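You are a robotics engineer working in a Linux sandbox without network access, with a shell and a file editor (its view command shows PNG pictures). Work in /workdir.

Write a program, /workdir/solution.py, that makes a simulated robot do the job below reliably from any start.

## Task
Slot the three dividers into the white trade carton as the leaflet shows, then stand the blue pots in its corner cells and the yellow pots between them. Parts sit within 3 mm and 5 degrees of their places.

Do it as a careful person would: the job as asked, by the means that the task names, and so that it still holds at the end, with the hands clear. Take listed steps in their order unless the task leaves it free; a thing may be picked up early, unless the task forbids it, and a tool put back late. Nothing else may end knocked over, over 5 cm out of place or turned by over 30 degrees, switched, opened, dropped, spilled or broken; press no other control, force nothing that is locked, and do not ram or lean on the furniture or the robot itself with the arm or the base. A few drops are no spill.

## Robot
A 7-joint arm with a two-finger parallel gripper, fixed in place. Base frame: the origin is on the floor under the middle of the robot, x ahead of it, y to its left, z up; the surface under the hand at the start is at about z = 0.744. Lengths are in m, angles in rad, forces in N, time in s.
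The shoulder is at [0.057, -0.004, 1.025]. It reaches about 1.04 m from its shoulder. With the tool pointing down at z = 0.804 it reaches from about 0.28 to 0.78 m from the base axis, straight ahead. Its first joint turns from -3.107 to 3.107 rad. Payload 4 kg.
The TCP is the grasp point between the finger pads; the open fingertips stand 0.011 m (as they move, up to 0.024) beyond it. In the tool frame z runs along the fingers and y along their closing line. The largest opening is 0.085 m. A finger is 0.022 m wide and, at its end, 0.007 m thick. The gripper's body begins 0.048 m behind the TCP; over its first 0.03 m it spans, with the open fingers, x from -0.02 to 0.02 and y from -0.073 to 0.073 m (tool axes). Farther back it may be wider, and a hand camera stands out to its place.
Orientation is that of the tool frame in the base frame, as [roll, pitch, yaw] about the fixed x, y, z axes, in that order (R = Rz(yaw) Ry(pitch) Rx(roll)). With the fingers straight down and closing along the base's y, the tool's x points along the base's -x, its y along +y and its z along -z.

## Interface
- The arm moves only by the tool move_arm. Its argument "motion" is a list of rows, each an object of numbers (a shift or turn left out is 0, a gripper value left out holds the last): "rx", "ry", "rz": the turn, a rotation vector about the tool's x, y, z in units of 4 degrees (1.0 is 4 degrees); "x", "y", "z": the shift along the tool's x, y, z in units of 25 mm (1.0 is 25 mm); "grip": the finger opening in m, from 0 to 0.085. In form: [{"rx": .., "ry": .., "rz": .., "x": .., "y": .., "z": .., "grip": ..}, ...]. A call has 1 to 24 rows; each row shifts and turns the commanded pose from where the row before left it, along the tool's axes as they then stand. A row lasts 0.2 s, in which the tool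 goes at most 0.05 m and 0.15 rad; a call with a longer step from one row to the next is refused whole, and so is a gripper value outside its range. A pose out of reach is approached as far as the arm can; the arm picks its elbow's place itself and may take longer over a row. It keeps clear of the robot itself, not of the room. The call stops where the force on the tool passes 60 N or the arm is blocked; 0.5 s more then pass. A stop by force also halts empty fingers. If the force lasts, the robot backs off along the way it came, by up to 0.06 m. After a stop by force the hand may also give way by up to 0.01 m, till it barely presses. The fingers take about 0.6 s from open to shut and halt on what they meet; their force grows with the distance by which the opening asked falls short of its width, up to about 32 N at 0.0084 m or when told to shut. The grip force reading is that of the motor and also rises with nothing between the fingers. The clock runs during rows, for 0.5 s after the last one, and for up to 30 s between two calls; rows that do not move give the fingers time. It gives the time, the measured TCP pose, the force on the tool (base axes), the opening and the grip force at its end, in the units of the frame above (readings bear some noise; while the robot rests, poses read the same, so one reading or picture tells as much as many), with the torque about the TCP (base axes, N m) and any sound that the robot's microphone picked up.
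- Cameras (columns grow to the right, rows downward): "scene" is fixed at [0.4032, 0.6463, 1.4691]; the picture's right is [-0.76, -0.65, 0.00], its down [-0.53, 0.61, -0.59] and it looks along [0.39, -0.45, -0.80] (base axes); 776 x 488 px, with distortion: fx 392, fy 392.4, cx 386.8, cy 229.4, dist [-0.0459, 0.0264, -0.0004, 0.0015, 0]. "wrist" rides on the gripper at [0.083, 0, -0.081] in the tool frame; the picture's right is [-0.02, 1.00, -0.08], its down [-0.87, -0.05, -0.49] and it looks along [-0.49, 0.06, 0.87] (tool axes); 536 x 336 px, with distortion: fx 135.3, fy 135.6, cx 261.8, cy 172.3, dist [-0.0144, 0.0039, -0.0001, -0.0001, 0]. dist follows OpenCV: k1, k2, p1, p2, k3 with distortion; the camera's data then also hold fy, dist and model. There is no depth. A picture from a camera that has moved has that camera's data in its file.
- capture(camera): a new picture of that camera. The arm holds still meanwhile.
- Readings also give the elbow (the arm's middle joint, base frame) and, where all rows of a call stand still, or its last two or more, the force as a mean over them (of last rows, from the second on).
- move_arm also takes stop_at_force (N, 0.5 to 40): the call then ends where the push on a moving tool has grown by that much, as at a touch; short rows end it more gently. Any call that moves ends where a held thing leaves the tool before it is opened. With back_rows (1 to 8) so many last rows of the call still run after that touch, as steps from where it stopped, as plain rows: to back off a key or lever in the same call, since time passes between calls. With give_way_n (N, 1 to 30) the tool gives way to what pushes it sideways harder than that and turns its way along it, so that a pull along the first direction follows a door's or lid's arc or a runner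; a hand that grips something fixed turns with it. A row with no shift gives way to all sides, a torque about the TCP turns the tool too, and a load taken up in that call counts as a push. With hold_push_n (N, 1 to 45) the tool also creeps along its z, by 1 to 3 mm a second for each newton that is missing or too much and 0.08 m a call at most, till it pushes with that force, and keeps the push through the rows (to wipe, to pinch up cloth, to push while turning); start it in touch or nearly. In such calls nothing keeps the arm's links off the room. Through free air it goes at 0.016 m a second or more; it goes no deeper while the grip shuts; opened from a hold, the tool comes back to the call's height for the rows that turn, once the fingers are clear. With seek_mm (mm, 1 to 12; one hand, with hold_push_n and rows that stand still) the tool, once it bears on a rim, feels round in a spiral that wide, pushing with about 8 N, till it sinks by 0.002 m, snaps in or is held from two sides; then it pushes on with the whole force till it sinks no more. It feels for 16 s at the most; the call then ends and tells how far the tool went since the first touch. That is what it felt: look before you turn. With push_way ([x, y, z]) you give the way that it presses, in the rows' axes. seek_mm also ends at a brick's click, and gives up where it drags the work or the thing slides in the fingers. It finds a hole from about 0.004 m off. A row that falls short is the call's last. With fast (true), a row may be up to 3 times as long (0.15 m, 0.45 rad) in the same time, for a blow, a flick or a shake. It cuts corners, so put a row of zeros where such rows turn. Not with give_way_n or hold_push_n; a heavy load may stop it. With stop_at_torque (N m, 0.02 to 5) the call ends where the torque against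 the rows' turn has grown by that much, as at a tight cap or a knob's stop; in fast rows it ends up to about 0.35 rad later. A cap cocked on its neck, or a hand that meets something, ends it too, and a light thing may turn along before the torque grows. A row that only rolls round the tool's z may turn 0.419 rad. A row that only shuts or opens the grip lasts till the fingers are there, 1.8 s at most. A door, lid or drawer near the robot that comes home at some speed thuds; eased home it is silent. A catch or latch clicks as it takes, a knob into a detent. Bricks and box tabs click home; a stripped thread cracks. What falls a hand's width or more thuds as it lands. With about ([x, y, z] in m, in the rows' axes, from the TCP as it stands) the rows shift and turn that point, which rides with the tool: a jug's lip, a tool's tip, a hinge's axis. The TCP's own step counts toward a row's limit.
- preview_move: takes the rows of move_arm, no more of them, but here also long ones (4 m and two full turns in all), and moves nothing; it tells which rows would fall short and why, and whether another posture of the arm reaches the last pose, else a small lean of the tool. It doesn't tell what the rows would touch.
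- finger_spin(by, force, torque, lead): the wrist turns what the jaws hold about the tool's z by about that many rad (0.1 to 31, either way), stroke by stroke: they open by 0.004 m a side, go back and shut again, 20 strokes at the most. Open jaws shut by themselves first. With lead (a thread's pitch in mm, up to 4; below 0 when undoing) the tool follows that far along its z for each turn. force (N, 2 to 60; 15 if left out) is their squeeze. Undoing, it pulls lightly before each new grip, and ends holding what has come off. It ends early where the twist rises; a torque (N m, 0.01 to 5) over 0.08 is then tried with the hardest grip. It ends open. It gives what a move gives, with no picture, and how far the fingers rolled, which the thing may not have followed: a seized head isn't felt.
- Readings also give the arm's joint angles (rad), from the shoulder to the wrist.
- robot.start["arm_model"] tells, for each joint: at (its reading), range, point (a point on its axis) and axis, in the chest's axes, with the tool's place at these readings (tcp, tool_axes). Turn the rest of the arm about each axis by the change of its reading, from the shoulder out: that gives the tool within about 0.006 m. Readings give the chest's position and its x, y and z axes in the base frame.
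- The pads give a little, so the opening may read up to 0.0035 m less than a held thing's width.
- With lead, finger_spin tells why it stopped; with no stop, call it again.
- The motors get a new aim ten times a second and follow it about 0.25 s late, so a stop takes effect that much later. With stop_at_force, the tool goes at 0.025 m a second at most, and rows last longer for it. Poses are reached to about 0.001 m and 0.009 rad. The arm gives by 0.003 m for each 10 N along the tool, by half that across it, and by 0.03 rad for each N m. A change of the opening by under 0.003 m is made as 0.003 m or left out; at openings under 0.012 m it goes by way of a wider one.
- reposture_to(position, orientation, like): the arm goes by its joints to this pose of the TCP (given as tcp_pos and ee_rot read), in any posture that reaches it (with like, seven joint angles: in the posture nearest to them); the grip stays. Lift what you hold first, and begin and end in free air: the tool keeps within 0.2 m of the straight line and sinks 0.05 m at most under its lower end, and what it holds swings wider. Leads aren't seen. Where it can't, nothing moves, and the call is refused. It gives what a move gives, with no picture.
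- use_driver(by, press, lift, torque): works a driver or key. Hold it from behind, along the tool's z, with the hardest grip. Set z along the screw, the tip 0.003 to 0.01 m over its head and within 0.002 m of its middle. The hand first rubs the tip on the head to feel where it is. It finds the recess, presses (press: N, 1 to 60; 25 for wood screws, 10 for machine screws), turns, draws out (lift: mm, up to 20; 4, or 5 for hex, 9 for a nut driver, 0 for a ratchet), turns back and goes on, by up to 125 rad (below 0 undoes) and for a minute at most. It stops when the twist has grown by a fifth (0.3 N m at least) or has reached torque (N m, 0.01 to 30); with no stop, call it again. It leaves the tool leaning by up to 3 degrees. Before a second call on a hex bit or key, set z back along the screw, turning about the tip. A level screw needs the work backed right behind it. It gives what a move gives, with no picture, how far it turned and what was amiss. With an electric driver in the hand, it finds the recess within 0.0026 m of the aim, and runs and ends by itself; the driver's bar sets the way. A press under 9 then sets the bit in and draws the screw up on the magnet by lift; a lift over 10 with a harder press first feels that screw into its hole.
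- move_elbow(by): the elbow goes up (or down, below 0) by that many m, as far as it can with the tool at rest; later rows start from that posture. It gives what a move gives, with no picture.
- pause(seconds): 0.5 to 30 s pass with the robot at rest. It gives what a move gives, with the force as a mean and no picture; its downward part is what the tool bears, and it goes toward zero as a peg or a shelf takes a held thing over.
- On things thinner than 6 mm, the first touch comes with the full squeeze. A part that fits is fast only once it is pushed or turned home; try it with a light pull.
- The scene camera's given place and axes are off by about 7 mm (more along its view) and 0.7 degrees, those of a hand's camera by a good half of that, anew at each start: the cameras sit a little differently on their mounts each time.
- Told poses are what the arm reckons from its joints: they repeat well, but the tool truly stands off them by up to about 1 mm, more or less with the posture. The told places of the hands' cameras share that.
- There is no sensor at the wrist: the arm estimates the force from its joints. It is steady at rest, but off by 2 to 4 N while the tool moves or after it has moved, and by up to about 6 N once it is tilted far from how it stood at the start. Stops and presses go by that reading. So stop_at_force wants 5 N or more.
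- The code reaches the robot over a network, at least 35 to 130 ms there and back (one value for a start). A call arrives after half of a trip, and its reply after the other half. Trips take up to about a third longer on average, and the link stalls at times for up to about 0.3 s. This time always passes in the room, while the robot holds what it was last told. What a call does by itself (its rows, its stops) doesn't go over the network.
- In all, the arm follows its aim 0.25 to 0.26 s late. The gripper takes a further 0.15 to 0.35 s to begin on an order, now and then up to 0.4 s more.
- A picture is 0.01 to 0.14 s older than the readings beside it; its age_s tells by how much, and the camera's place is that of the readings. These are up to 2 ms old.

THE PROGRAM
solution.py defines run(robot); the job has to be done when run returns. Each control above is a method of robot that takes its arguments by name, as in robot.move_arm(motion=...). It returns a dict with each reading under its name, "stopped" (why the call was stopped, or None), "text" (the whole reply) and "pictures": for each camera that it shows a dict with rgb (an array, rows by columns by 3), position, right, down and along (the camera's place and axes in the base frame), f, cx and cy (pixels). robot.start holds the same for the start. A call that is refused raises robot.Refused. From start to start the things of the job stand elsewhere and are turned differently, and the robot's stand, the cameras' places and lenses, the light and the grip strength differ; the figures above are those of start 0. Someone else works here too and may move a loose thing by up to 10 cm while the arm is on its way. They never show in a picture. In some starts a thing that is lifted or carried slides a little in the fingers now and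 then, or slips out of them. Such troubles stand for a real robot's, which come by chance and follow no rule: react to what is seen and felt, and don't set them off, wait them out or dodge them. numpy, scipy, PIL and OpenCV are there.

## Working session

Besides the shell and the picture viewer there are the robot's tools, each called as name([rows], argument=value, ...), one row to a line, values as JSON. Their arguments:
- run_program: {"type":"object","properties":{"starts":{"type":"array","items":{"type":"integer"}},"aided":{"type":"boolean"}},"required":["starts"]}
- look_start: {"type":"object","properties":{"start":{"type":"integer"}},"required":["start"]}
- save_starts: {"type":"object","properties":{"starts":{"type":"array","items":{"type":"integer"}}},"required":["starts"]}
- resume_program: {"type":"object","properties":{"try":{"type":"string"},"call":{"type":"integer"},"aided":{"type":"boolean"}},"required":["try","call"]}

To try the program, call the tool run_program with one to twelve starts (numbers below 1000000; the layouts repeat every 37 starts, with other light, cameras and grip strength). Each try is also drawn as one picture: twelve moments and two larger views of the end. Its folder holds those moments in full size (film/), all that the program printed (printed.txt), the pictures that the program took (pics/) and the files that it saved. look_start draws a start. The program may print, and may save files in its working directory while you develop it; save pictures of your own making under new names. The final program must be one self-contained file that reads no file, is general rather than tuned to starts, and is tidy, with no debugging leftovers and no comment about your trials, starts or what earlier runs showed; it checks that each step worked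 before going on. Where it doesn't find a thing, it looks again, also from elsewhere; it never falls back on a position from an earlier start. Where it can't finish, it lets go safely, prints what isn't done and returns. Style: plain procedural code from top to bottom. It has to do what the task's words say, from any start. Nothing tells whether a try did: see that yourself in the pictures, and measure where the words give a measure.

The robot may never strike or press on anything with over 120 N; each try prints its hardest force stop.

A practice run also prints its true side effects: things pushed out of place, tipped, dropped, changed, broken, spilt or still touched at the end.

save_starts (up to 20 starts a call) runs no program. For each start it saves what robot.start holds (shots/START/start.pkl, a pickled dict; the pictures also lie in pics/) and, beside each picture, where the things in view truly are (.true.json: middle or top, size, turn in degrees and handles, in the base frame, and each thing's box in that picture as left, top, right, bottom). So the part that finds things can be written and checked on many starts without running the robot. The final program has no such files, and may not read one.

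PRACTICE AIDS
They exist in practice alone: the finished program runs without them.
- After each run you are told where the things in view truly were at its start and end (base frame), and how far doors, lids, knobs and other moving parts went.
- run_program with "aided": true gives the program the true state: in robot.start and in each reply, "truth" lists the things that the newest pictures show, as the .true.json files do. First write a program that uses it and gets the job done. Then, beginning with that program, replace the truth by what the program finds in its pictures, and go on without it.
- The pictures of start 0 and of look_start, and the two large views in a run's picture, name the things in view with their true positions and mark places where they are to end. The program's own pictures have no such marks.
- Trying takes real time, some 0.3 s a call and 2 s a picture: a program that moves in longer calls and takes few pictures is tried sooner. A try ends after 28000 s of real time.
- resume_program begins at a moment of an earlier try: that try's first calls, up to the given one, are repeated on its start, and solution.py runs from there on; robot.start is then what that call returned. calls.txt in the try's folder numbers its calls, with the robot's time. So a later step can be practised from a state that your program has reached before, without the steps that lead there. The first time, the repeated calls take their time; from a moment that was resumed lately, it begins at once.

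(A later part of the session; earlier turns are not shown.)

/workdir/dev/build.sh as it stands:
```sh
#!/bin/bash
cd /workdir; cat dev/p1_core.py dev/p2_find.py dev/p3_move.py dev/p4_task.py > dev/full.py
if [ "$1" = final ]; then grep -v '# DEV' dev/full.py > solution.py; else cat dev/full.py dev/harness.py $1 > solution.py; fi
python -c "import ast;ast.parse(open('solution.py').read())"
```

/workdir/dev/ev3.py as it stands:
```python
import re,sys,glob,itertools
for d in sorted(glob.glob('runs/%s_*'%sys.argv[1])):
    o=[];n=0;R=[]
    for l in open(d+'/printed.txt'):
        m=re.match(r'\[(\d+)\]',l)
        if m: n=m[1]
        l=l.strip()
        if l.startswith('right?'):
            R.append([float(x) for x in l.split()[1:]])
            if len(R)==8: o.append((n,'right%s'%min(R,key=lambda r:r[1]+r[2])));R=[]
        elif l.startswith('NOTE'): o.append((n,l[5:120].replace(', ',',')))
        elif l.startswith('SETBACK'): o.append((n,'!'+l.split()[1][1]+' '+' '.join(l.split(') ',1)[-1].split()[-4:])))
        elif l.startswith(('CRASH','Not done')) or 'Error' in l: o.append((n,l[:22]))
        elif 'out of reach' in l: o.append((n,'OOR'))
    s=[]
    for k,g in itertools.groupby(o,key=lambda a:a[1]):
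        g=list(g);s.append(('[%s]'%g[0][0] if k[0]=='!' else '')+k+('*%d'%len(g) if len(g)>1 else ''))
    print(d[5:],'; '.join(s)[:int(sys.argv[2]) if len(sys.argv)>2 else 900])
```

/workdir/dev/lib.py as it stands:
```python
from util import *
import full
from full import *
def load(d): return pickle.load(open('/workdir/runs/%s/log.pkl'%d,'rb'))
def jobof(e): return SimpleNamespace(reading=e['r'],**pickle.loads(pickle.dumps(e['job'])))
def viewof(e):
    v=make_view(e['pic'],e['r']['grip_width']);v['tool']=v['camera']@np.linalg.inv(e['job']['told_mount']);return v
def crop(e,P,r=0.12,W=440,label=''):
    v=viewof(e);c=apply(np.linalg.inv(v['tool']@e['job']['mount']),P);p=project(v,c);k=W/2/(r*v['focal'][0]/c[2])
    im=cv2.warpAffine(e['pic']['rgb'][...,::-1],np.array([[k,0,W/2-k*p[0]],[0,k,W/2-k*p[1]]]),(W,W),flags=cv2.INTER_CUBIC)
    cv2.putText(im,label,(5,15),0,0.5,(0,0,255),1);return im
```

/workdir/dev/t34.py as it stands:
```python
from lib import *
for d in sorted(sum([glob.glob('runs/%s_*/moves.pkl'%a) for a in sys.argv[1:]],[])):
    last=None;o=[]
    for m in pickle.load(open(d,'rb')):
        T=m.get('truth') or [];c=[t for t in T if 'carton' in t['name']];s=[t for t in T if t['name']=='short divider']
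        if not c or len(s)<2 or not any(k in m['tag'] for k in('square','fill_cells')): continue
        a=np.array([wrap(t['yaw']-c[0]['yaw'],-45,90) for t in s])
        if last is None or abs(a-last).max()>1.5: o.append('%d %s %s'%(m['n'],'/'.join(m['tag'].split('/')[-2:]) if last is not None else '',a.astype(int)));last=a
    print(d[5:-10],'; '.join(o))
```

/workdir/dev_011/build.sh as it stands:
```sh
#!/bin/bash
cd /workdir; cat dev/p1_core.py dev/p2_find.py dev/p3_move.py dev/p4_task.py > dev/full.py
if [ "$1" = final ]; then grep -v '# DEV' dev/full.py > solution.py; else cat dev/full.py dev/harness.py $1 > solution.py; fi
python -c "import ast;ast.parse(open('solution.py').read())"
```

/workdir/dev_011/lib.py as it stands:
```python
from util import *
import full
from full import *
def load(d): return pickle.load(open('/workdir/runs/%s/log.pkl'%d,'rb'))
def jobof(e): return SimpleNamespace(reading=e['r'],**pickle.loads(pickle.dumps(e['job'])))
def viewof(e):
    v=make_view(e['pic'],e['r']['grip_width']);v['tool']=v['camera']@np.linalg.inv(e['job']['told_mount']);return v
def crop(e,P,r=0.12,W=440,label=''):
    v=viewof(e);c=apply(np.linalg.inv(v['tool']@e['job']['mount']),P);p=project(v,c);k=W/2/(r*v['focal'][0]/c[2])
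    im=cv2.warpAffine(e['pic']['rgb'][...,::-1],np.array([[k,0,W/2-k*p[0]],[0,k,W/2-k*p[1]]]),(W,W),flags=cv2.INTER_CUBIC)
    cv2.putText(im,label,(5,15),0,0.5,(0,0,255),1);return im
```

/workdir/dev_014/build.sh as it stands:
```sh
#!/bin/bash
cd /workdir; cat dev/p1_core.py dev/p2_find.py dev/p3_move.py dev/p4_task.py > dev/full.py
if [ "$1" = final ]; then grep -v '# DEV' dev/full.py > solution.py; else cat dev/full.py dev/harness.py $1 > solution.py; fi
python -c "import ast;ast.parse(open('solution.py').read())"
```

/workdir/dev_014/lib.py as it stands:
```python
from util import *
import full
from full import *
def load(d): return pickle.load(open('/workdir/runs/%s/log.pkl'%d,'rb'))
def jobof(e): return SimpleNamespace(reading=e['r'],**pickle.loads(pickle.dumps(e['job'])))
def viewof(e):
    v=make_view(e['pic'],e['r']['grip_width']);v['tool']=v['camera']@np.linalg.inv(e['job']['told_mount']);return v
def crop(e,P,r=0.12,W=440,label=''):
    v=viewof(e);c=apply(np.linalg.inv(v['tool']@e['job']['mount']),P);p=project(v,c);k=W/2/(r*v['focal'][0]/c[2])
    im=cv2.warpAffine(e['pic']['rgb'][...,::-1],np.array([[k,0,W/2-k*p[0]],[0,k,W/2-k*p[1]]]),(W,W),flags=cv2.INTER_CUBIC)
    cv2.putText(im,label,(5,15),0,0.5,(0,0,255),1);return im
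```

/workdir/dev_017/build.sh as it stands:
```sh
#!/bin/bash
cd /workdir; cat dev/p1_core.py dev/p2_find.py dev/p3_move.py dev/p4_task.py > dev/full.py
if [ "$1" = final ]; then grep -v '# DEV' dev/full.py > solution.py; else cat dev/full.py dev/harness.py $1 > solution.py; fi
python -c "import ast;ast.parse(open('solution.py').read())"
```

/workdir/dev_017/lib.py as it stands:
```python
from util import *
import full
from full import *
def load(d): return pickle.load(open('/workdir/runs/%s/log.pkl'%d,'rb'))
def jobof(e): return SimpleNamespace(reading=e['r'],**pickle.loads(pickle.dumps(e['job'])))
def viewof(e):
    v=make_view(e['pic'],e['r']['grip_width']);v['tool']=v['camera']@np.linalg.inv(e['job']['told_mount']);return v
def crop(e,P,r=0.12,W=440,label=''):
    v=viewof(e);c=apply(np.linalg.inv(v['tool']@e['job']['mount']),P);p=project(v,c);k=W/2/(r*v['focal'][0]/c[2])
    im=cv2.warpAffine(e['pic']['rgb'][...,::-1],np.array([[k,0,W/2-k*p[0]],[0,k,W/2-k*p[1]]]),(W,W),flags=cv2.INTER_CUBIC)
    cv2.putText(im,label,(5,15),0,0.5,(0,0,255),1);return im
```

```bash
cd /workdir; python dev/ev3.py 019 2200
```

```text
019_start11 [169]!1 not in the fingers; [241]!3 not in the fingers; [300]!4 not in the fingers; fallen 0.83; err [ 0.2 -0.3 -2.5]; right (60,0.016,20,0.1,1.0); [376]!5 pot has fallen over; fallen 0.86; err [-0.2  0.9 -2. ]; right (-45,0.016,20,0.6,0.6); [439]!6 pot has fallen over
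019_start13 [170]!1 not in the fingers; [248]!3 not in the fingers; fallen 0.91; err [-0.2  0.1 -0.6]; right (-45,0.016,20,0.6,0.6); [273]!3 pot has fallen over; [336]!4 not in the fingers
019_start15 [169]!1 not in the fingers; [248]!3 not in the fingers; [311]!4 not in the fingers; fallen 0.94; err [-0.1 -0.7 -0.9]; right (-45,0.016,20,0.3,0.6); [345]!4 pot has fallen over
019_start23 regrip 0.03394496146867032; overhang -0.012499999999999997; [76]!0 does not go in; [198]!1 not in the fingers; [274]!3 not in the fingers; [314]!4 go into its cell; [341]!4 not in the fingers; [377]!4 go into its cell; fallen 0.85; err [-0.1 -0.4 -2.6]; right (-45,0.016,20,0.6,0.6); [483]!6 pot has fallen over; [512]!6 go into its cell*3; [603]!6 not in the fingers; [646]!6 not to be seen*5; CRASH Traceback (most ; if len(seen) > 5 and l; RuntimeError: stuck
019_start34 [162]!1 not in the fingers; [245]!3 not in the fingers; [304]!4 not in the fingers; fallen 0.87; err [-0.3  0.7 -1.3]; right (-45,0.038,20,2.0,0.6); [339]!4 pot has fallen over; fallen 0.86; err [-0.2  0.5 -2.4]; right (-45,0.016,20,0.6,0.6); [402]!5 pot has fallen over; [478]!6 not to be seen*5; CRASH Traceback (most ; if len(seen) > 5 and l; RuntimeError: stuck
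019_start9 [170]!1 not in the fingers; [242]!3 not in the fingers; [294]!4 not in the fingers*2; fallen 0.94; err [ 0.6 -0.5 -1.1]; right (-45,0.016,20,1.1,0.6); [427]!6 pot has fallen over
```

```bash
cd /workdir; awk '/^\[43[0-9]\]/{f=1} f{print} /^\[47[5-9]\]/{exit}' runs/019_start34/printed.txt | cut -c1-150 | head -70; cat dev/t33.py; python dev/t34.py 019
```

```text
[438] pic 105 attempt/attempt/fill_cells/overview/look_at t=788
[441] pic 106 attempt/attempt/fill_cells/choose_pot/seek/look_closely/look_at t=791
[443] pic 107 attempt/attempt/fill_cells/choose_pot/seek/look_closely/look_at t=794
  pot? yellow [0.4418 0.2741 0.0042] 0.39
  fallen? yellow [0.5969 0.3167 0.0222] 0.56 34 0.3
  fallen? blue [0.6015 0.2494 0.0229] 0.84 49 0.19
  fallen? blue [0.6175 0.2839 0.0253] 0.54 63 0.26
  fallen? blue [0.495  0.2343 0.0298] 0.72 44 0.18
  fallen? yellow [0.4806 0.3291 0.0288] 0.86 62 0.19
  fallen? yellow [0.5067 0.3241 0.0709] 0.98 135 0.47
  fallen? blue [0.562  0.3533 0.0715] 0.77 51 0.62
  fallen? yellow [0.5071 0.3567 0.0674] 0.35 85 0.41
  fallen? blue [0.5589 0.2581 0.0722] 0.97 123 0.45
  fallen? yellow [0.5631 0.3033 0.0698] 0.59 105 0.36
  fallen? blue [0.5053 0.255  0.0646] -0.2 106 0.37
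  fallen? yellow [0.5836 0.3265 0.0723] 0.98 18 0.27
  fallen? blue [0.5358 0.3697 0.073 ] 0.36 76 0.28
  fallen? blue [0.5218 0.2394 0.0731] 0.25 150 0.28
  pot? blue [0.5299 0.2484 0.053 ] 0.64
  pot? yellow [0.5294 0.2846 0.0529] 0.57
  pot? blue [0.5238 0.3193 0.0532] 0.57
  pot? blue [0.4891 0.2494 0.053 ] 0.71
  pot? blue [0.6151 0.2317 0.0532] 0.42
  pot? yellow [0.4955 0.2846 0.053 ] 0.59
  pot? yellow [0.4675 0.3642 0.0532] 0.46
  pot? yellow [0.5889 0.2831 0.0535] 0.52
  pot? yellow [0.4539 0.2725 0.054 ] 0.49
  pot? yellow [0.5067 0.3554 0.0533] 0.52
  pot? yellow [0.5274 0.3833 0.0533] 0.4
  pot? yellow [0.6156 0.2681 0.0534] 0.33
  pot? yellow [0.4538 0.2335 0.0529] 0.44
  pot? yellow [0.4929 0.3888 0.0533] 0.43
  pot? yellow [0.5969 0.2518 0.0774] 0.62
  pot? yellow [0.5244 0.2675 0.0777] 0.49
  pot? yellow [0.4666 0.2991 0.078 ] 0.52
  pot? blue [0.4941 0.2452 0.0776] 0.6
  pot? yellow [0.4542 0.3463 0.0782] 0.53
  pot? yellow [0.5744 0.2733 0.0778] 0.49
  pot? yellow [0.4858 0.2741 0.0776] 0.48
  pot? yellow [0.501  0.3547 0.078 ] 0.54
  pot? yellow [0.5371 0.329  0.0778] 0.61
  pot? blue [0.609  0.2831 0.0779] 0.41
  pot? yellow [0.4865 0.3872 0.0782] 0.28
  pot? yellow [0.4561 0.3744 0.0776] 0.51
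  pot? yellow [0.4848 0.327  0.0781] 0.4
[446] pic 108 attempt/attempt/fill_cells/choose_pot/seek/survey t=803
[448] pic 109 attempt/attempt/fill_cells/choose_pot/seek/survey t=806
[450] pic 110 attempt/attempt/fill_cells/choose_pot/seek/survey t=807
  pot? blue [0.7106 0.1761 0.0043] 0.92
  pot? yellow [0.7203 0.1308 0.0042] 0.96
  pot? blue [0.7304 0.0818 0.0041] 0.83
  pot? yellow [0.3127 0.6433 0.0038] 0.63
  pot? yellow [0.9317 0.1916 0.004 ] 1.0
  pot? yellow [0.6695 0.1136 0.0037] 0.85
  pot? yellow [0.9708 0.2023 0.0041] 0.86
  fallen? yellow [ 0.416  -0.2278  0.0245] 0.19 148 0.29
  fallen? yellow [ 0.425  -0.2579  0.0279] 0.26 162 0.28
  fallen? yellow [ 0.448  -0.2214  0.0225] 0.87 148 0.35
  fallen? yellow [0.3766 0.6964 0.0219] 0.95 62 0.39
  fallen? yellow [ 0.4559 -0.2472  0.0241] 0.92 135 0.32
  fallen? blue [ 0.4138 -0.3364  0.0179] 0.31 148 0.39
  fallen? yellow [ 0.4843 -0.2043  0.0299] 0.98 164 0.28
  fallen? yellow [ 0.8189 -0.3563  0.025 ] 0.15 74 0.47
  fallen? yellow [0.5761 0.3158 0.0695] 0.54 97 0.43
  fallen? blue [0.5584 0.3851 0.0709] 0.86 69 0.3
  pot? yellow [0.5332 0.2986 0.0534] 0.69
  pot? yellow [0.5003 0.2789 0.0525] 0.73
  pot? yellow [0.4872 0.3086 0.054 ] 0.53
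  pot? yellow [0.5457 0.2735 0.0531] 0.49
  pot? yellow [0.4709 0.3373 0.0536] 0.56
from lib import *
ims=[]
for a in sys.argv[2:]:
    s,n=a.split(':');L=load('%s_start%s'%(sys.argv[1],s))
    e=[e for e in L[:-1] if e['n']<=int(n)][-1]
    im=e['pic']['rgb'][...,::-1].copy();cv2.putText(im,'%s:%d %s'%(s,e['n'],e['tag'][-30:]),(5,15),0,0.5,(0,0,255),1);ims.append(im)
ims+= [np.zeros_like(ims[0])]*(-len(ims)%3)
cv2.imwrite('dev/c.png',np.vstack([np.hstack(ims[i:i+3]) for i in range(0,len(ims),3)]))
019_start11 142  [ 0 -1]
019_start13 142  [ 0 -1]
019_start15 142  [0 0]
019_start23 171  [1 0]; 282 take_pot/move [-13 -14]; 417 set_pot_down/move [ -9 -14]
019_start34 142  [0 0]; 253 take_pot/move [-7  0]
019_start9 143  [ 1 -1]
```

```bash
cd /workdir; python dev/t33.py 019 34:441 34:443 34:446 34:448 34:450 34:456 23:282 23:420 23:640
```

```text
(no output)
```

View /workdir/dev/c.png

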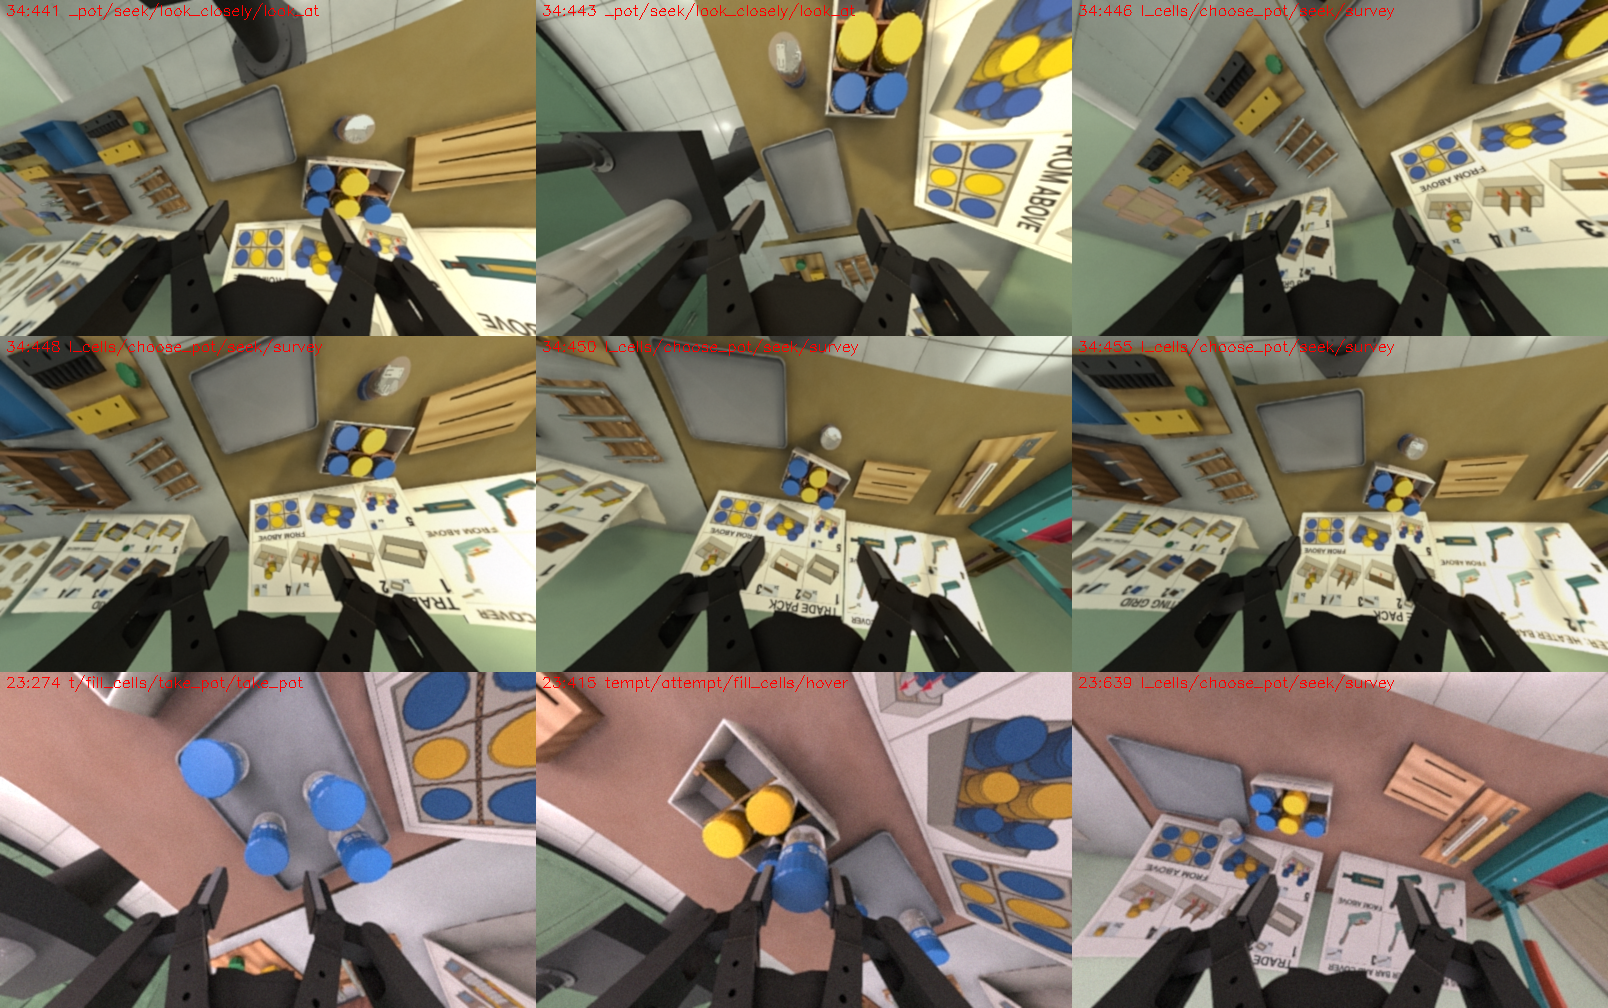

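```bash
cd /workdir; rm -rf dev_019; cp -r dev dev_019; dev/build.sh
```

```text
(no output)
```

run_program(starts=[37,38,39,40,41,42,43,44,45,46,47,48], aided=true)

```text
start 37: the program ran to its end; ended at 553 s after 333 calls; force stops 0; side effects: none; picture: runs/020_start37/film.png
truly, at the start (base frame, m): white trade carton middle [0.594, 0.126, 0.771], turned -94.0 degrees; long divider middle [0.577, 0.325, 0.776], turned 65.0 degrees; short divider middle [0.543, 0.341, 0.776], turned 65.0 degrees; short divider middle [0.508, 0.357, 0.776], turned 65.0 degrees; blue tab pot middle [0.546, -0.007, 0.785], turned 120.0 degrees; blue tab pot middle [0.579, -0.104, 0.785], turned -82.0 degrees; blue tab pot middle [0.568, -0.168, 0.785], turned -121.0 degrees; blue tab pot middle [0.503, -0.084, 0.785], turned 125.0 degrees; yellow sleeve pot middle [0.618, -0.02, 0.785], turned -50.0 degrees; yellow sleeve pot middle [0.511, -0.166, 0.785], turned -16.0 degrees; grey pot tray middle [0.554, -0.095, 0.751], turned -104.0 degrees; green knob middle [0.431, -0.34, 0.763], turned 96.0 degrees; grid bar middle [0.626, -0.383, 0.764], turned -60.0 degrees; grid bar middle [0.661, -0.363, 0.764], turned -60.0 degrees; grid bar middle [0.594, -0.402, 0.764], turned -60.0 degrees; grid bar middle [0.694, -0.344, 0.764], turned -60.0 degrees
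truly, at the end (base frame, m): white trade carton middle [0.589, 0.135, 0.771], turned -95.0 degrees; long divider middle [0.589, 0.135, 0.772], turned 85.0 degrees; short divider middle [0.587, 0.11, 0.772], turned -5.0 degrees; short divider middle [0.591, 0.161, 0.772], turned -5.0 degrees; blue tab pot middle [0.567, 0.188, 0.785], turned 101.0 degrees; blue tab pot middle [0.56, 0.087, 0.785], turned -91.0 degrees; blue tab pot middle [0.611, 0.083, 0.785], turned -130.0 degrees; blue tab pot middle [0.618, 0.184, 0.785], turned 116.0 degrees; yellow sleeve pot middle [0.613, 0.134, 0.785], turned -80.0 degrees; yellow sleeve pot middle [0.564, 0.138, 0.785], turned -16.0 degrees; trade pack leaflet middle [0.806, 0.025, 0.876], turned -86.0 degrees; divider block middle [0.542, 0.341, 0.753], turned -115.0 degrees; grey pot tray middle [0.554, -0.095, 0.751], turned -104.0 degrees

start 38: the program ran to its end; ended at 510 s after 338 calls; force stops 0; side effects: none; picture: runs/020_start38/film.png
truly, at the start (base frame, m): white trade carton middle [0.581, 0.021, 0.772], turned -164.0 degrees; long divider middle [0.703, 0.202, 0.777], turned 67.0 degrees; short divider middle [0.666, 0.217, 0.777], turned 67.0 degrees; short divider middle [0.629, 0.233, 0.777], turned 67.0 degrees; blue tab pot middle [0.456, -0.106, 0.786], turned 96.0 degrees; blue tab pot middle [0.488, -0.19, 0.786], turned -1.0 degrees; blue tab pot middle [0.487, -0.261, 0.786], turned -9.0 degrees; blue tab pot middle [0.435, -0.162, 0.786], turned -36.0 degrees; yellow sleeve pot middle [0.514, -0.121, 0.786], turned 52.0 degrees; yellow sleeve pot middle [0.403, -0.236, 0.786], turned -135.0 degrees; new heater bar middle [0.618, 0.411, 0.765], turned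 -69.0 degrees; new cover middle [0.596, 0.47, 0.76], turned -69.0 degrees; spares board middle [0.607, 0.44, 0.752], turned -69.0 degrees; divider block middle [0.666, 0.217, 0.753], turned -113.0 degrees
truly, at the end (base frame, m): white trade carton middle [0.575, 0.024, 0.772], turned -164.0 degrees; long divider middle [0.574, 0.024, 0.773], turned 16.0 degrees; short divider middle [0.55, 0.017, 0.773], turned 107.0 degrees; short divider middle [0.6, 0.032, 0.773], turned 106.0 degrees; blue tab pot middle [0.518, 0.036, 0.786], turned 107.0 degrees; blue tab pot middle [0.635, 0.014, 0.786], turned 21.0 degrees; blue tab pot middle [0.62, 0.064, 0.786], turned 23.0 degrees; blue tab pot middle [0.533, -0.017, 0.786], turned 5.0 degrees; yellow sleeve pot middle [0.583, -0.001, 0.786], turned 84.0 degrees; yellow sleeve pot middle [0.568, 0.049, 0.786], turned -104.0 degrees; divider block middle [0.666, 0.217, 0.753], turned -113.0 degrees; new heater bar middle [0.618, 0.411, 0.765], turned -69.0 degrees; trade pack leaflet middle [0.796, -0.119, 0.876], turned -100.0 degrees; grey pot tray middle [0.467, -0.184, 0.75], turned -105.0 degrees; spares board middle [0.607, 0.44, 0.752], turned -69.0 degrees

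start 39: the program ran to its end; ended at 532 s after 336 calls; force stops 0; side effects: none; picture: runs/020_start39/film.png
truly, at the start (base frame, m): white trade carton middle [0.66, 0.041, 0.778], turned -98.0 degrees; long divider middle [0.671, 0.224, 0.783], turned 51.0 degrees; short divider middle [0.641, 0.248, 0.783], turned -130.0 degrees; short divider middle [0.61, 0.272, 0.783], turned 51.0 degrees; blue tab pot middle [0.529, -0.082, 0.791], turned -142.0 degrees; blue tab pot middle [0.602, -0.176, 0.791], turned 62.0 degrees; blue tab pot middle [0.605, -0.273, 0.791], turned -109.0 degrees; blue tab pot middle [0.522, -0.184, 0.791], turned 119.0 degrees; yellow sleeve pot middle [0.594, -0.102, 0.791], turned -148.0 degrees; yellow sleeve pot middle [0.524, -0.255, 0.791], turned -9.0 degrees; green knob middle [0.338, -0.354, 0.768], turned 78.0 degrees; grey pot tray middle [0.562, -0.18, 0.756], turned -93.0 degrees; grid bar middle [0.513, -0.425, 0.772], turned -149.0 degrees; yellow clamp strip middle [0.351, -0.479, 0.771], turned 168.0 degrees; comb board middle [0.319, -0.445, 0.758], turned -102.0 degrees; grid bar middle [0.535, -0.462, 0.772], turned -149.0 degrees
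truly, at the end (base frame, m): white trade carton middle [0.653, 0.032, 0.778], turned -98.0 degrees; long divider middle [0.654, 0.032, 0.779], turned 82.0 degrees; short divider middle [0.65, 0.006, 0.779], turned 171.0 degrees; short divider middle [0.657, 0.057, 0.779], turned -8.0 degrees; blue tab pot middle [0.635, 0.087, 0.791], turned -164.0 degrees; blue tab pot middle [0.621, -0.016, 0.791], turned 50.0 degrees; blue tab pot middle [0.685, 0.081, 0.791], turned -110.0 degrees; blue tab pot middle [0.672, -0.022, 0.791], turned 116.0 degrees; yellow sleeve pot middle [0.68, 0.03, 0.791], turned -141.0 degrees; yellow sleeve pot middle [0.628, 0.036, 0.791], turned -12.0 degrees; divider block middle [0.641, 0.248, 0.759], turned -129.0 degrees; grey pot tray middle [0.562, -0.18, 0.756], turned -93.0 degrees
truly, parts that move: bag sealer arm turns from 0 (shut) to 108 (open) degrees: 108 at the start, 108 to 108 on the way, 108 at the end

start 40: the program ran to its end; ended at 567 s after 356 calls; force stops 0; side effects: none; picture: runs/020_start40/film.png
truly, at the start (base frame, m): white trade carton middle [0.673, 0.125, 0.761], turned 17.0 degrees; long divider middle [0.723, 0.309, 0.766], turned 90.0 degrees; short divider middle [0.685, 0.309, 0.766], turned 90.0 degrees; short divider middle [0.647, 0.31, 0.766], turned 90.0 degrees; blue tab pot middle [0.49, -0.068, 0.775], turned -43.0 degrees; blue tab pot middle [0.559, -0.151, 0.775], turned -96.0 degrees; blue tab pot middle [0.564, -0.22, 0.775], turned -100.0 degrees; blue tab pot middle [0.493, -0.132, 0.775], turned -30.0 degrees; yellow sleeve pot middle [0.577, -0.074, 0.775], turned -98.0 degrees; yellow sleeve pot middle [0.483, -0.234, 0.775], turned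 -51.0 degrees; grey pot tray middle [0.526, -0.142, 0.741], turned -93.0 degrees
truly, at the end (base frame, m): white trade carton middle [0.674, 0.131, 0.761], turned 17.0 degrees; long divider middle [0.675, 0.131, 0.762], turned 17.0 degrees; short divider middle [0.651, 0.124, 0.762], turned 107.0 degrees; short divider middle [0.699, 0.138, 0.762], turned 107.0 degrees; blue tab pot middle [0.714, 0.169, 0.774], turned -41.0 degrees; blue tab pot middle [0.618, 0.141, 0.774], turned -73.0 degrees; blue tab pot middle [0.633, 0.092, 0.774], turned -78.0 degrees; blue tab pot middle [0.728, 0.122, 0.774], turned -18.0 degrees; yellow sleeve pot middle [0.68, 0.107, 0.774], turned -105.0 degrees; yellow sleeve pot middle [0.667, 0.154, 0.774], turned -30.0 degrees; divider block middle [0.685, 0.309, 0.743], turned -90.0 degrees; grey pot tray middle [0.526, -0.142, 0.741], turned -93.0 degrees
truly, parts that move: bag sealer arm turns from 0 (shut) to 108 (open) degrees: 108 at the start, 108 to 108 on the way, 108 at the end

start 41: the program ran to its end; ended at 647 s after 371 calls; force stops 0; side effects: none; picture: runs/020_start41/film.png
truly, at the start (base frame, m): white trade carton middle [0.672, 0.115, 0.76], turned -111.0 degrees; long divider middle [0.669, 0.33, 0.765], turned 96.0 degrees; short divider middle [0.63, 0.326, 0.765], turned 96.0 degrees; short divider middle [0.591, 0.322, 0.765], turned 96.0 degrees; blue tab pot middle [0.613, -0.026, 0.773], turned -7.0 degrees; blue tab pot middle [0.642, -0.132, 0.773], turned 77.0 degrees; blue tab pot middle [0.615, -0.207, 0.774], turned -50.0 degrees; blue tab pot middle [0.583, -0.115, 0.773], turned 101.0 degrees; yellow sleeve pot middle [0.672, -0.072, 0.774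], turned -9.0 degrees; yellow sleeve pot middle [0.544, -0.182, 0.774], turned -75.0 degrees; grey pot tray middle [0.611, -0.123, 0.738], turned -110.0 degrees; green knob middle [0.398, -0.364, 0.75], turned 81.0 degrees
truly, at the end (base frame, m): white trade carton middle [0.663, 0.11, 0.76], turned -112.0 degrees; long divider middle [0.662, 0.109, 0.761], turned 68.0 degrees; short divider middle [0.652, 0.085, 0.761], turned 158.0 degrees; short divider middle [0.672, 0.133, 0.761], turned 157.0 degrees; blue tab pot middle [0.658, 0.169, 0.773], turned -45.0 degrees; blue tab pot middle [0.619, 0.071, 0.773], turned 50.0 degrees; blue tab pot middle [0.705, 0.151, 0.773], turned -67.0 degrees; blue tab pot middle [0.666, 0.053, 0.773], turned 93.0 degrees; yellow sleeve pot middle [0.686, 0.102, 0.773], turned -48.0 degrees; yellow sleeve pot middle [0.638, 0.121, 0.773], turned -93.0 degrees; divider block middle [0.628, 0.326, 0.741], turned -86.0 degrees; grey pot tray middle [0.611, -0.123, 0.738], turned -110.0 degrees

start 42: the program ran to its end; ended at 574 s after 356 calls; force stops 0; side effects: none; picture: runs/020_start42/film.png
truly, at the start (base frame, m): white trade carton middle [0.629, 0.136, 0.767], turned -101.0 degrees; long divider middle [0.532, 0.27, 0.771], turned 97.0 degrees; short divider middle [0.492, 0.266, 0.771], turned 97.0 degrees; short divider middle [0.453, 0.261, 0.771], turned 97.0 degrees; blue tab pot middle [0.484, -0.056, 0.78], turned -93.0 degrees; blue tab pot middle [0.582, -0.112, 0.78], turned 64.0 degrees; blue tab pot middle [0.589, -0.187, 0.78], turned 74.0 degrees; blue tab pot middle [0.492, -0.138, 0.78], turned -105.0 degrees; yellow sleeve pot middle [0.552, -0.053, 0.78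], turned 171.0 degrees; yellow sleeve pot middle [0.535, -0.207, 0.78], turned -114.0 degrees; green knob middle [0.428, -0.372, 0.756], turned 77.0 degrees; grey pot tray middle [0.542, -0.127, 0.745], turned -78.0 degrees; black comb middle [0.366, -0.471, 0.755], turned 167.0 degrees; comb board middle [0.408, -0.456, 0.746], turned -103.0 degrees; yellow clamp strip middle [0.439, -0.488, 0.759], turned 167.0 degrees; grid bar middle [0.539, -0.461, 0.759], turned -92.0 degrees
truly, at the end (base frame, m): white trade carton middle [0.625, 0.139, 0.767], turned -101.0 degrees; long divider middle [0.625, 0.14, 0.768], turned 79.0 degrees; short divider middle [0.621, 0.114, 0.768], turned 169.0 degrees; short divider middle [0.63, 0.165, 0.768], turned 170.0 degrees; blue tab pot middle [0.61, 0.196, 0.78], turned -118.0 degrees; blue tab pot middle [0.589, 0.093, 0.78], turned 46.0 degrees; blue tab pot middle [0.641, 0.084, 0.78], turned 63.0 degrees; blue tab pot middle [0.66, 0.185, 0.78], turned -121.0 degrees; yellow sleeve pot middle [0.65, 0.134, 0.78], turned 165.0 degrees; yellow sleeve pot middle [0.599, 0.144, 0.78], turned -119.0 degrees; divider block middle [0.492, 0.266, 0.748], turned -83.0 degrees; grey pot tray middle [0.542, -0.126, 0.745], turned -78.0 degrees; trade pack leaflet middle [0.836, -0.024, 0.871], turned -84.0 degrees

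start 43: the program ran to its end; ended at 825 s after 452 calls; force stops 0; side effects: none; picture: runs/020_start43/film.png
truly, at the start (base frame, m): white trade carton middle [0.636, 0.353, 0.761], turned -55.0 degrees; long divider middle [0.504, 0.553, 0.766], turned 116.0 degrees; short divider middle [0.471, 0.537, 0.766], turned 116.0 degrees; short divider middle [0.437, 0.52, 0.766], turned 116.0 degrees; blue tab pot middle [0.514, 0.177, 0.774], turned -24.0 degrees; blue tab pot middle [0.624, 0.118, 0.774], turned -106.0 degrees; blue tab pot middle [0.647, 0.052, 0.774], turned -85.0 degrees; blue tab pot middle [0.54, 0.103, 0.774], turned 177.0 degrees; yellow sleeve pot middle [0.591, 0.203, 0.774], turned -176.0 degrees; yellow sleeve pot middle [0.562, 0.025, 0.774], turned -42.0 degrees; divider block middle [0.471, 0.537, 0.744], turned -64.0 degrees
truly, at the end (base frame, m): white trade carton middle [0.632, 0.35, 0.761], turned -54.0 degrees; long divider middle [0.633, 0.349, 0.762], turned 126.0 degrees; short divider middle [0.648, 0.329, 0.762], turned -142.0 degrees; short divider middle [0.619, 0.37, 0.762], turned 37.0 degrees; blue tab pot middle [0.641, 0.295, 0.774], turned -32.0 degrees; blue tab pot middle [0.624, 0.406, 0.774], turned -111.0 degrees; blue tab pot middle [0.584, 0.376, 0.774], turned -74.0 degrees; blue tab pot middle [0.681, 0.324, 0.774], turned -174.0 degrees; yellow sleeve pot middle [0.653, 0.365, 0.774], turned 175.0 degrees; yellow sleeve pot middle [0.612, 0.335, 0.774], turned -28.0 degrees; grey pot tray middle [0.58, 0.11, 0.741], turned -74.0 degrees; green knob middle [0.515, -0.136, 0.752], turned 111.0 degrees; grid bar middle [0.713, -0.121, 0.758], turned -121.0 degrees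; trade pack leaflet middle [0.859, 0.274, 0.867], turned -74.0 degrees
truly, parts that move: bag sealer arm turns from 0 (shut) to 108 (open) degrees: 108 at the start, 108 to 108 on the way, 108 at the end

start 44: the program ran to its end; ended at 558 s after 358 calls; force stops 0; side effects: none; picture: runs/020_start44/film.png
truly, at the start (base frame, m): white trade carton middle [0.641, 0.005, 0.768], turned 7.0 degrees; long divider middle [0.67, 0.218, 0.773], turned 68.0 degrees; short divider middle [0.635, 0.232, 0.773], turned 68.0 degrees; short divider middle [0.601, 0.245, 0.773], turned 68.0 degrees; blue tab pot middle [0.55, -0.155, 0.781], turned 72.0 degrees; blue tab pot middle [0.623, -0.251, 0.781], turned 118.0 degrees; blue tab pot middle [0.61, -0.314, 0.781], turned -109.0 degrees; blue tab pot middle [0.542, -0.233, 0.781], turned -96.0 degrees; yellow sleeve pot middle [0.642, -0.149, 0.781], turned 83.0 degrees; yellow sleeve pot middle [0.537, -0.306, 0.781], turned -98.0 degrees; green knob middle [0.386, -0.398, 0.759], turned 86.0 degrees; comb board middle [0.381, -0.479, 0.749], turned -94.0 degrees; black comb middle [0.341, -0.5, 0.757], turned 176.0 degrees; yellow clamp strip middle [0.417, -0.505, 0.761], turned 176.0 degrees; grid bar middle [0.524, -0.484, 0.765], turned -127.0 degrees; grey pot tray middle [0.588, -0.235, 0.748], turned -97.0 degrees
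truly, at the end (base frame, m): white trade carton middle [0.64, 0.01, 0.768], turned 7.0 degrees; long divider middle [0.641, 0.011, 0.769], turned 7.0 degrees; short divider middle [0.616, 0.007, 0.769], turned 99.0 degrees; short divider middle [0.665, 0.014, 0.769], turned 97.0 degrees; blue tab pot middle [0.687, 0.042, 0.781], turned 75.0 degrees; blue tab pot middle [0.587, 0.027, 0.781], turned 131.0 degrees; blue tab pot middle [0.595, -0.021, 0.781], turned -96.0 degrees; blue tab pot middle [0.692, -0.008, 0.781], turned -84.0 degrees; yellow sleeve pot middle [0.643, -0.014, 0.781], turned 86.0 degrees; yellow sleeve pot middle [0.637, 0.035, 0.781], turned -75.0 degrees; divider block middle [0.637, 0.233, 0.75], turned -111.0 degrees; new heater bar middle [0.638, 0.419, 0.764], turned -86.0 degrees

start 45: the program ran to its end; ended at 510 s after 331 calls; force stops 0; side effects: none; picture: runs/020_start45/film.png
truly, at the start (base frame, m): white trade carton middle [0.513, 0.284, 0.761], turned -94.0 degrees; long divider middle [0.472, 0.496, 0.766], turned 104.0 degrees; short divider middle [0.434, 0.487, 0.766], turned 104.0 degrees; short divider middle [0.397, 0.478, 0.766], turned 104.0 degrees; blue tab pot middle [0.482, 0.036, 0.775], turned 100.0 degrees; blue tab pot middle [0.568, 0.001, 0.775], turned -44.0 degrees; blue tab pot middle [0.608, -0.067, 0.775], turned 104.0 degrees; blue tab pot middle [0.491, -0.041, 0.775], turned -180.0 degrees; yellow sleeve pot middle [0.546, 0.062, 0.775], turned 72.0 degrees; yellow sleeve pot middle [0.506, -0.095, 0.775], turned -37.0 degrees; grey pot tray middle [0.537, -0.017, 0.74], turned -74.0 degrees; trade pack leaflet middle [0.789, 0.162, 0.865], turned -80.0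 degrees; green knob middle [0.452, -0.243, 0.751], turned 104.0 degrees
truly, at the end (base frame, m): white trade carton middle [0.51, 0.285, 0.761], turned -94.0 degrees; long divider middle [0.51, 0.285, 0.762], turned 86.0 degrees; short divider middle [0.508, 0.259, 0.762], turned 175.0 degrees; short divider middle [0.512, 0.311, 0.762], turned 176.0 degrees; blue tab pot middle [0.481, 0.236, 0.774], turned 70.0 degrees; blue tab pot middle [0.54, 0.335, 0.774], turned -73.0 degrees; blue tab pot middle [0.488, 0.338, 0.774], turned 85.0 degrees; blue tab pot middle [0.532, 0.232, 0.774], turned 161.0 degrees; yellow sleeve pot middle [0.536, 0.283, 0.774], turned 42.0 degrees; yellow sleeve pot middle [0.484, 0.286, 0.774], turned -66.0 degrees; grey pot tray middle [0.537, -0.017, 0.74], turned -74.0 degrees; trade pack leaflet middle [0.789, 0.162, 0.865], turned -80.0 degrees
truly, parts that move: bag sealer arm turns from 0 (shut) to 108 (open) degrees: 108 at the start, 108 to 108 on the way, 108 at the end

start 46: the program ran to its end; ended at 546 s after 345 calls; force stops 0; side effects: none; picture: runs/020_start46/film.png
truly, at the start (base frame, m): white trade carton middle [0.608, -0.102, 0.776], turned -88.0 degrees; long divider middle [0.691, 0.173, 0.781], turned 97.0 degrees; short divider middle [0.654, 0.169, 0.781], turned 97.0 degrees; short divider middle [0.618, 0.164, 0.781], turned 97.0 degrees; blue tab pot middle [0.516, -0.25, 0.79], turned -70.0 degrees; blue tab pot middle [0.576, -0.339, 0.79], turned 131.0 degrees; blue tab pot middle [0.563, -0.407, 0.79], turned 115.0 degrees; blue tab pot middle [0.511, -0.316, 0.79], turned -32.0 degrees; yellow sleeve pot middle [0.585, -0.253, 0.79], turned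 -141.0 degrees; yellow sleeve pot middle [0.491, -0.376, 0.79], turned 68.0 degrees; grey pot tray middle [0.535, -0.32, 0.757], turned -105.0 degrees; green knob middle [0.349, -0.471, 0.769], turned 70.0 degrees; trade pack leaflet middle [0.845, -0.266, 0.882], turned -102.0 degrees
truly, at the end (base frame, m): white trade carton middle [0.605, -0.104, 0.776], turned -88.0 degrees; long divider middle [0.605, -0.104, 0.777], turned 92.0 degrees; short divider middle [0.605, -0.128, 0.777], turned 2.0 degrees; short divider middle [0.605, -0.08, 0.777], turned 2.0 degrees; blue tab pot middle [0.582, -0.153, 0.789], turned -64.0 degrees; blue tab pot middle [0.628, -0.054, 0.789], turned 148.0 degrees; blue tab pot middle [0.579, -0.055, 0.789], turned 132.0 degrees; blue tab pot middle [0.631, -0.152, 0.789], turned -25.0 degrees; yellow sleeve pot middle [0.63, -0.103, 0.789], turned -134.0 degrees; yellow sleeve pot middle [0.581, -0.104, 0.789], turned 84.0 degrees; divider block middle [0.654, 0.168, 0.759], turned -82.0 degrees; new heater bar middle [0.7, 0.353, 0.77], turned -141.0 degrees; spares board middle [0.723, 0.372, 0.758], turned -141.0 degrees
truly, parts that move: bag sealer arm turns from 0 (shut) to 108 (open) degrees: 108 at the start, 108 to 108 on the way, 108 at the end

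start 47: the program ran to its end; ended at 531 s after 336 calls; force stops 0; side effects: none; picture: runs/020_start47/film.png
truly, at the start (base frame, m): white trade carton middle [0.625, 0.379, 0.76], turned 154.0 degrees; long divider middle [0.564, 0.588, 0.765], turned 98.0 degrees; short divider middle [0.528, 0.583, 0.765], turned 98.0 degrees; short divider middle [0.491, 0.578, 0.765], turned 98.0 degrees; blue tab pot middle [0.539, 0.181, 0.774], turned -9.0 degrees; blue tab pot middle [0.654, 0.167, 0.774], turned 90.0 degrees; blue tab pot middle [0.689, 0.126, 0.774], turned 163.0 degrees; blue tab pot middle [0.6, 0.129, 0.774], turned 29.0 degrees; yellow sleeve pot middle [0.596, 0.237, 0.774], turned -83.0 degrees; yellow sleeve pot middle [0.647, 0.063, 0.774], turned 55.0 degrees; grey pot tray middle [0.623, 0.155, 0.741], turned -49.0 degrees; green knob middle [0.52, -0.118, 0.753], turned 102.0 degrees; comb board middle [0.537, -0.199, 0.742], turned -78.0 degrees
truly, at the end (base frame, m): white trade carton middle [0.624, 0.374, 0.76], turned 154.0 degrees; long divider middle [0.625, 0.374, 0.761], turned -25.0 degrees; short divider middle [0.647, 0.363, 0.761], turned 64.0 degrees; short divider middle [0.602, 0.384, 0.761], turned 64.0 degrees; blue tab pot middle [0.571, 0.374, 0.773], turned 11.0 degrees; blue tab pot middle [0.658, 0.331, 0.773], turned 119.0 degrees; blue tab pot middle [0.678, 0.375, 0.773], turned 82.0 degrees; blue tab pot middle [0.591, 0.417, 0.773], turned 58.0 degrees; yellow sleeve pot middle [0.635, 0.397, 0.773], turned -64.0 degrees; yellow sleeve pot middle [0.613, 0.353, 0.773], turned 95.0 degrees; grey pot tray middle [0.623, 0.155, 0.741], turned -49.0 degrees; green knob middle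 [0.52, -0.118, 0.753], turned 102.0 degrees; comb board middle [0.537, -0.199, 0.742], turned -78.0 degrees; yellow clamp strip middle [0.582, -0.212, 0.755], turned -168.0 degrees

start 48: the program ran to its end; ended at 508 s after 331 calls; force stops 0; side effects: none; picture: runs/020_start48/film.png
truly, at the start (base frame, m): white trade carton middle [0.55, 0.199, 0.762], turned -94.0 degrees; long divider middle [0.497, 0.448, 0.767], turned 107.0 degrees; short divider middle [0.46, 0.436, 0.767], turned 107.0 degrees; short divider middle [0.422, 0.424, 0.767], turned 107.0 degrees; blue tab pot middle [0.467, 0.016, 0.776], turned 75.0 degrees; blue tab pot middle [0.539, -0.04, 0.776], turned 150.0 degrees; blue tab pot middle [0.567, -0.109, 0.776], turned 102.0 degrees; blue tab pot middle [0.479, -0.059, 0.776], turned -95.0 degrees; yellow sleeve pot middle [0.53, 0.035, 0.776], turned -96.0 degrees; yellow sleeve pot middle [0.492, -0.116, 0.776], turned -29.0 degrees; divider block middle [0.46, 0.436, 0.743], turned -73.0 degrees
truly, at the end (base frame, m): white trade carton middle [0.545, 0.208, 0.762], turned -94.0 degrees; long divider middle [0.545, 0.207, 0.763], turned 87.0 degrees; short divider middle [0.544, 0.182, 0.763], turned 176.0 degrees; short divider middle [0.547, 0.234, 0.763], turned 176.0 degrees; blue tab pot middle [0.522, 0.262, 0.776], turned 47.0 degrees; blue tab pot middle [0.516, 0.157, 0.776], turned 132.0 degrees; blue tab pot middle [0.576, 0.261, 0.776], turned 93.0 degrees; blue tab pot middle [0.568, 0.155, 0.776], turned -113.0 degrees; yellow sleeve pot middle [0.572, 0.208, 0.776], turned -114.0 degrees; yellow sleeve pot middle [0.52, 0.211, 0.776], turned -48.0 degrees; grey pot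 tray middle [0.511, -0.043, 0.74], turned -73.0 degrees; trade pack leaflet middle [0.809, 0.133, 0.866], turned -84.0 degrees; divider block middle [0.459, 0.436, 0.743], turned -72.0 degrees
```

```bash
cd /workdir; python dev/ev.py 020; python dev/ev3.py 020; cat dev/ev.py
```

```text
020_start37 9: l0.0 s0.3/0d s0.8/0d b1.2 b0.7 b1.4 b1.0 y1.7 y0.8 ['553.2']
020_start38 9: l1.0 s0.5/1d s0.8/0d b1.7 b2.0 b1.4 b1.9 y0.8 y0.5 ['509.7']
020_start39 9: l1.0 s0.7/-1d s0.7/0d b0.5 b0.9 b1.6 b1.0 y2.1 y0.7 ['531.6']
020_start40 9: l1.0 s0.8/0d s1.3/0d b0.4 b1.4 b1.0 b0.8 y1.3 y0.8 ['566.9']
      SETBACK (9,) a pot is off the middle of its cell
020_start41 9: l1.4 s1.7/0d s1.2/-1d b1.5 b1.1 b3.1 b1.7 y1.9 y1.7 ['646.3']
      SETBACK (9,) a pot is off the middle of its cell
020_start42 9: l1.0 s1.2/0d/T2 s0.3/1d b1.0 b0.5 b1.4 b0.7 y0.7 y0.3 ['573.9']
      NOTE regrip 0.016415530671470613
      NOTE overhang -0.0007499999999999868
      SETBACK (2,) it does not go in
020_start43 9: l1.4 s1.8/2d s1.5/1d b0.6 b1.9 b1.1 b0.6 y1.1 y0.5 ['824.5']
      SETBACK (1,) the part is not in the fingers
      NOTE stray [0.75, 0.9, 0.91, 0.78, 0.64, 0.77, 0.81, 0.81, 0.74, 0.75] [0.644  0.3498 0.7883] 90
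      NOTE edge grip 0.0
      NOTE fork {'trouble': 0.0, 'roll': -60, 'swing': 30, 'pitch': 0, 'along': 0.0, 'depth': 0.022}
      NOTE regrip 0.008599368609797486
      NOTE overhang -0.0017499999999999877
      SETBACK (3,) the part is not in the fingers
      SETBACK (6,) the part is not in the fingers
020_start44 9: l1.4 s0.5/2d s1.1/0d b1.8 b1.8 b1.1 b0.5 y0.5 y0.5 ['558.1']
      NOTE regrip -0.0020858022707384016
      NOTE overhang -0.000999999999999987
      SETBACK (1,) it does not go in
020_start45 9: l0.0 s0.5/-1d/T2 s0.5/0d b0.4 b1.0 b0.0 b0.0 y0.5 y0.9 ['509.7']
020_start46 9: l0.0 s1.0/0d s1.0/0d/T2 b0.9 b0.2 b0.9 b0.3 y0.5 y1.0 ['545.7']
      SETBACK (1,) it seems to stand askew
020_start47 9: l1.0 s1.0/0d s0.7/0d b1.9 b0.9 b0.9 b0.6 y1.0 y1.1 ['530.5']
020_start48 9: l1.0 s0.8/0d/T2 s0.2/0d b0.6 b1.0 b2.9 b1.1 y2.0 y1.6 ['507.7']
020_start37 
020_start38 
020_start39 
020_start40 [331]!9 middle of its cell
020_start41 [346]!9 middle of its cell
020_start42 regrip 0.016415530671470613; overhang -0.0007499999999999868; [146]!2 does not go in
020_start43 [89]!1 not in the fingers; stray [0.75,0.9,0.91,0.78,0.64,0.77,0.81,0.81,0.74,0.75] [0.644  0.3498 0.7883] 90; edge grip 0.0; fork {'trouble': 0.0,'roll': -60,'swing': 30,'pitch': 0,'along': 0.0,'depth': 0.022}; regrip 0.008599368609797486; overhang -0.0017499999999999877; [292]!3 not in the fingers; [401]!6 not in the fingers
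020_start44 regrip -0.0020858022707384016; overhang -0.000999999999999987; [112]!1 does not go in
020_start45 
020_start46 [145]!1 seems to stand askew
020_start47 
020_start48 
from lib import *
def score(T):
    c=[t for t in T if 'carton' in t['name']]
    if not c: return 'no carton'
    c=c[0];s=c['size'][0]/.156;o=[]
    for t in T:
        if not('pot' in t['name'].split()[-1] or 'divider' in t['name'].split()[-1]): continue
        p=apply(np.linalg.inv(standing(*c['centre'],np.radians(c['yaw']))),t['centre'])*1000
        if abs(p[0])>78 or abs(p[1])>52: continue
        n=t['name'][0]
        g={'l':(0,0),'s':(25.5,0),'y':(0,25.5),'b':(51,25.5)}[n]*np.sign(p[:2])*s
        o.append('%s%.1f'%(n,np.linalg.norm(p[:2]-g))+('/%dd'%wrap(t['yaw']-c['yaw'],-45,90) if n=='s' else '')+('/T%d'%t['tilt'] if t['tilt']>1 else '')+('/z%d'%((t['foot_top_z'][0]-c['foot_top_z'][0])*1000-4) if t['foot_top_z'][0]-c['foot_top_z'][0]>0.0055 else ''))
    return '%d: '%len(o)+' '.join(o)
if __name__=='__main__':
  for d in sorted(glob.glob('runs/%s_*'%sys.argv[1])):
    d=d[5:]
    try: L=load(d)
    except Exception: print(d,"NO LOG");continue
    P=open('runs/%s/printed.txt'%d).read().split('\n')
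    print(d,score(L[-1]['truth']) if L[-1]['truth'] else '',[l.split()[2] for l in P if l.startswith('END')])
    for l in P:
        if l.startswith(('SETBACK','CRASH','Not done','NOTE')) or 'Error' in l or 'out of reach' in l or 'thud' in l: print('     ',l[:130])
```

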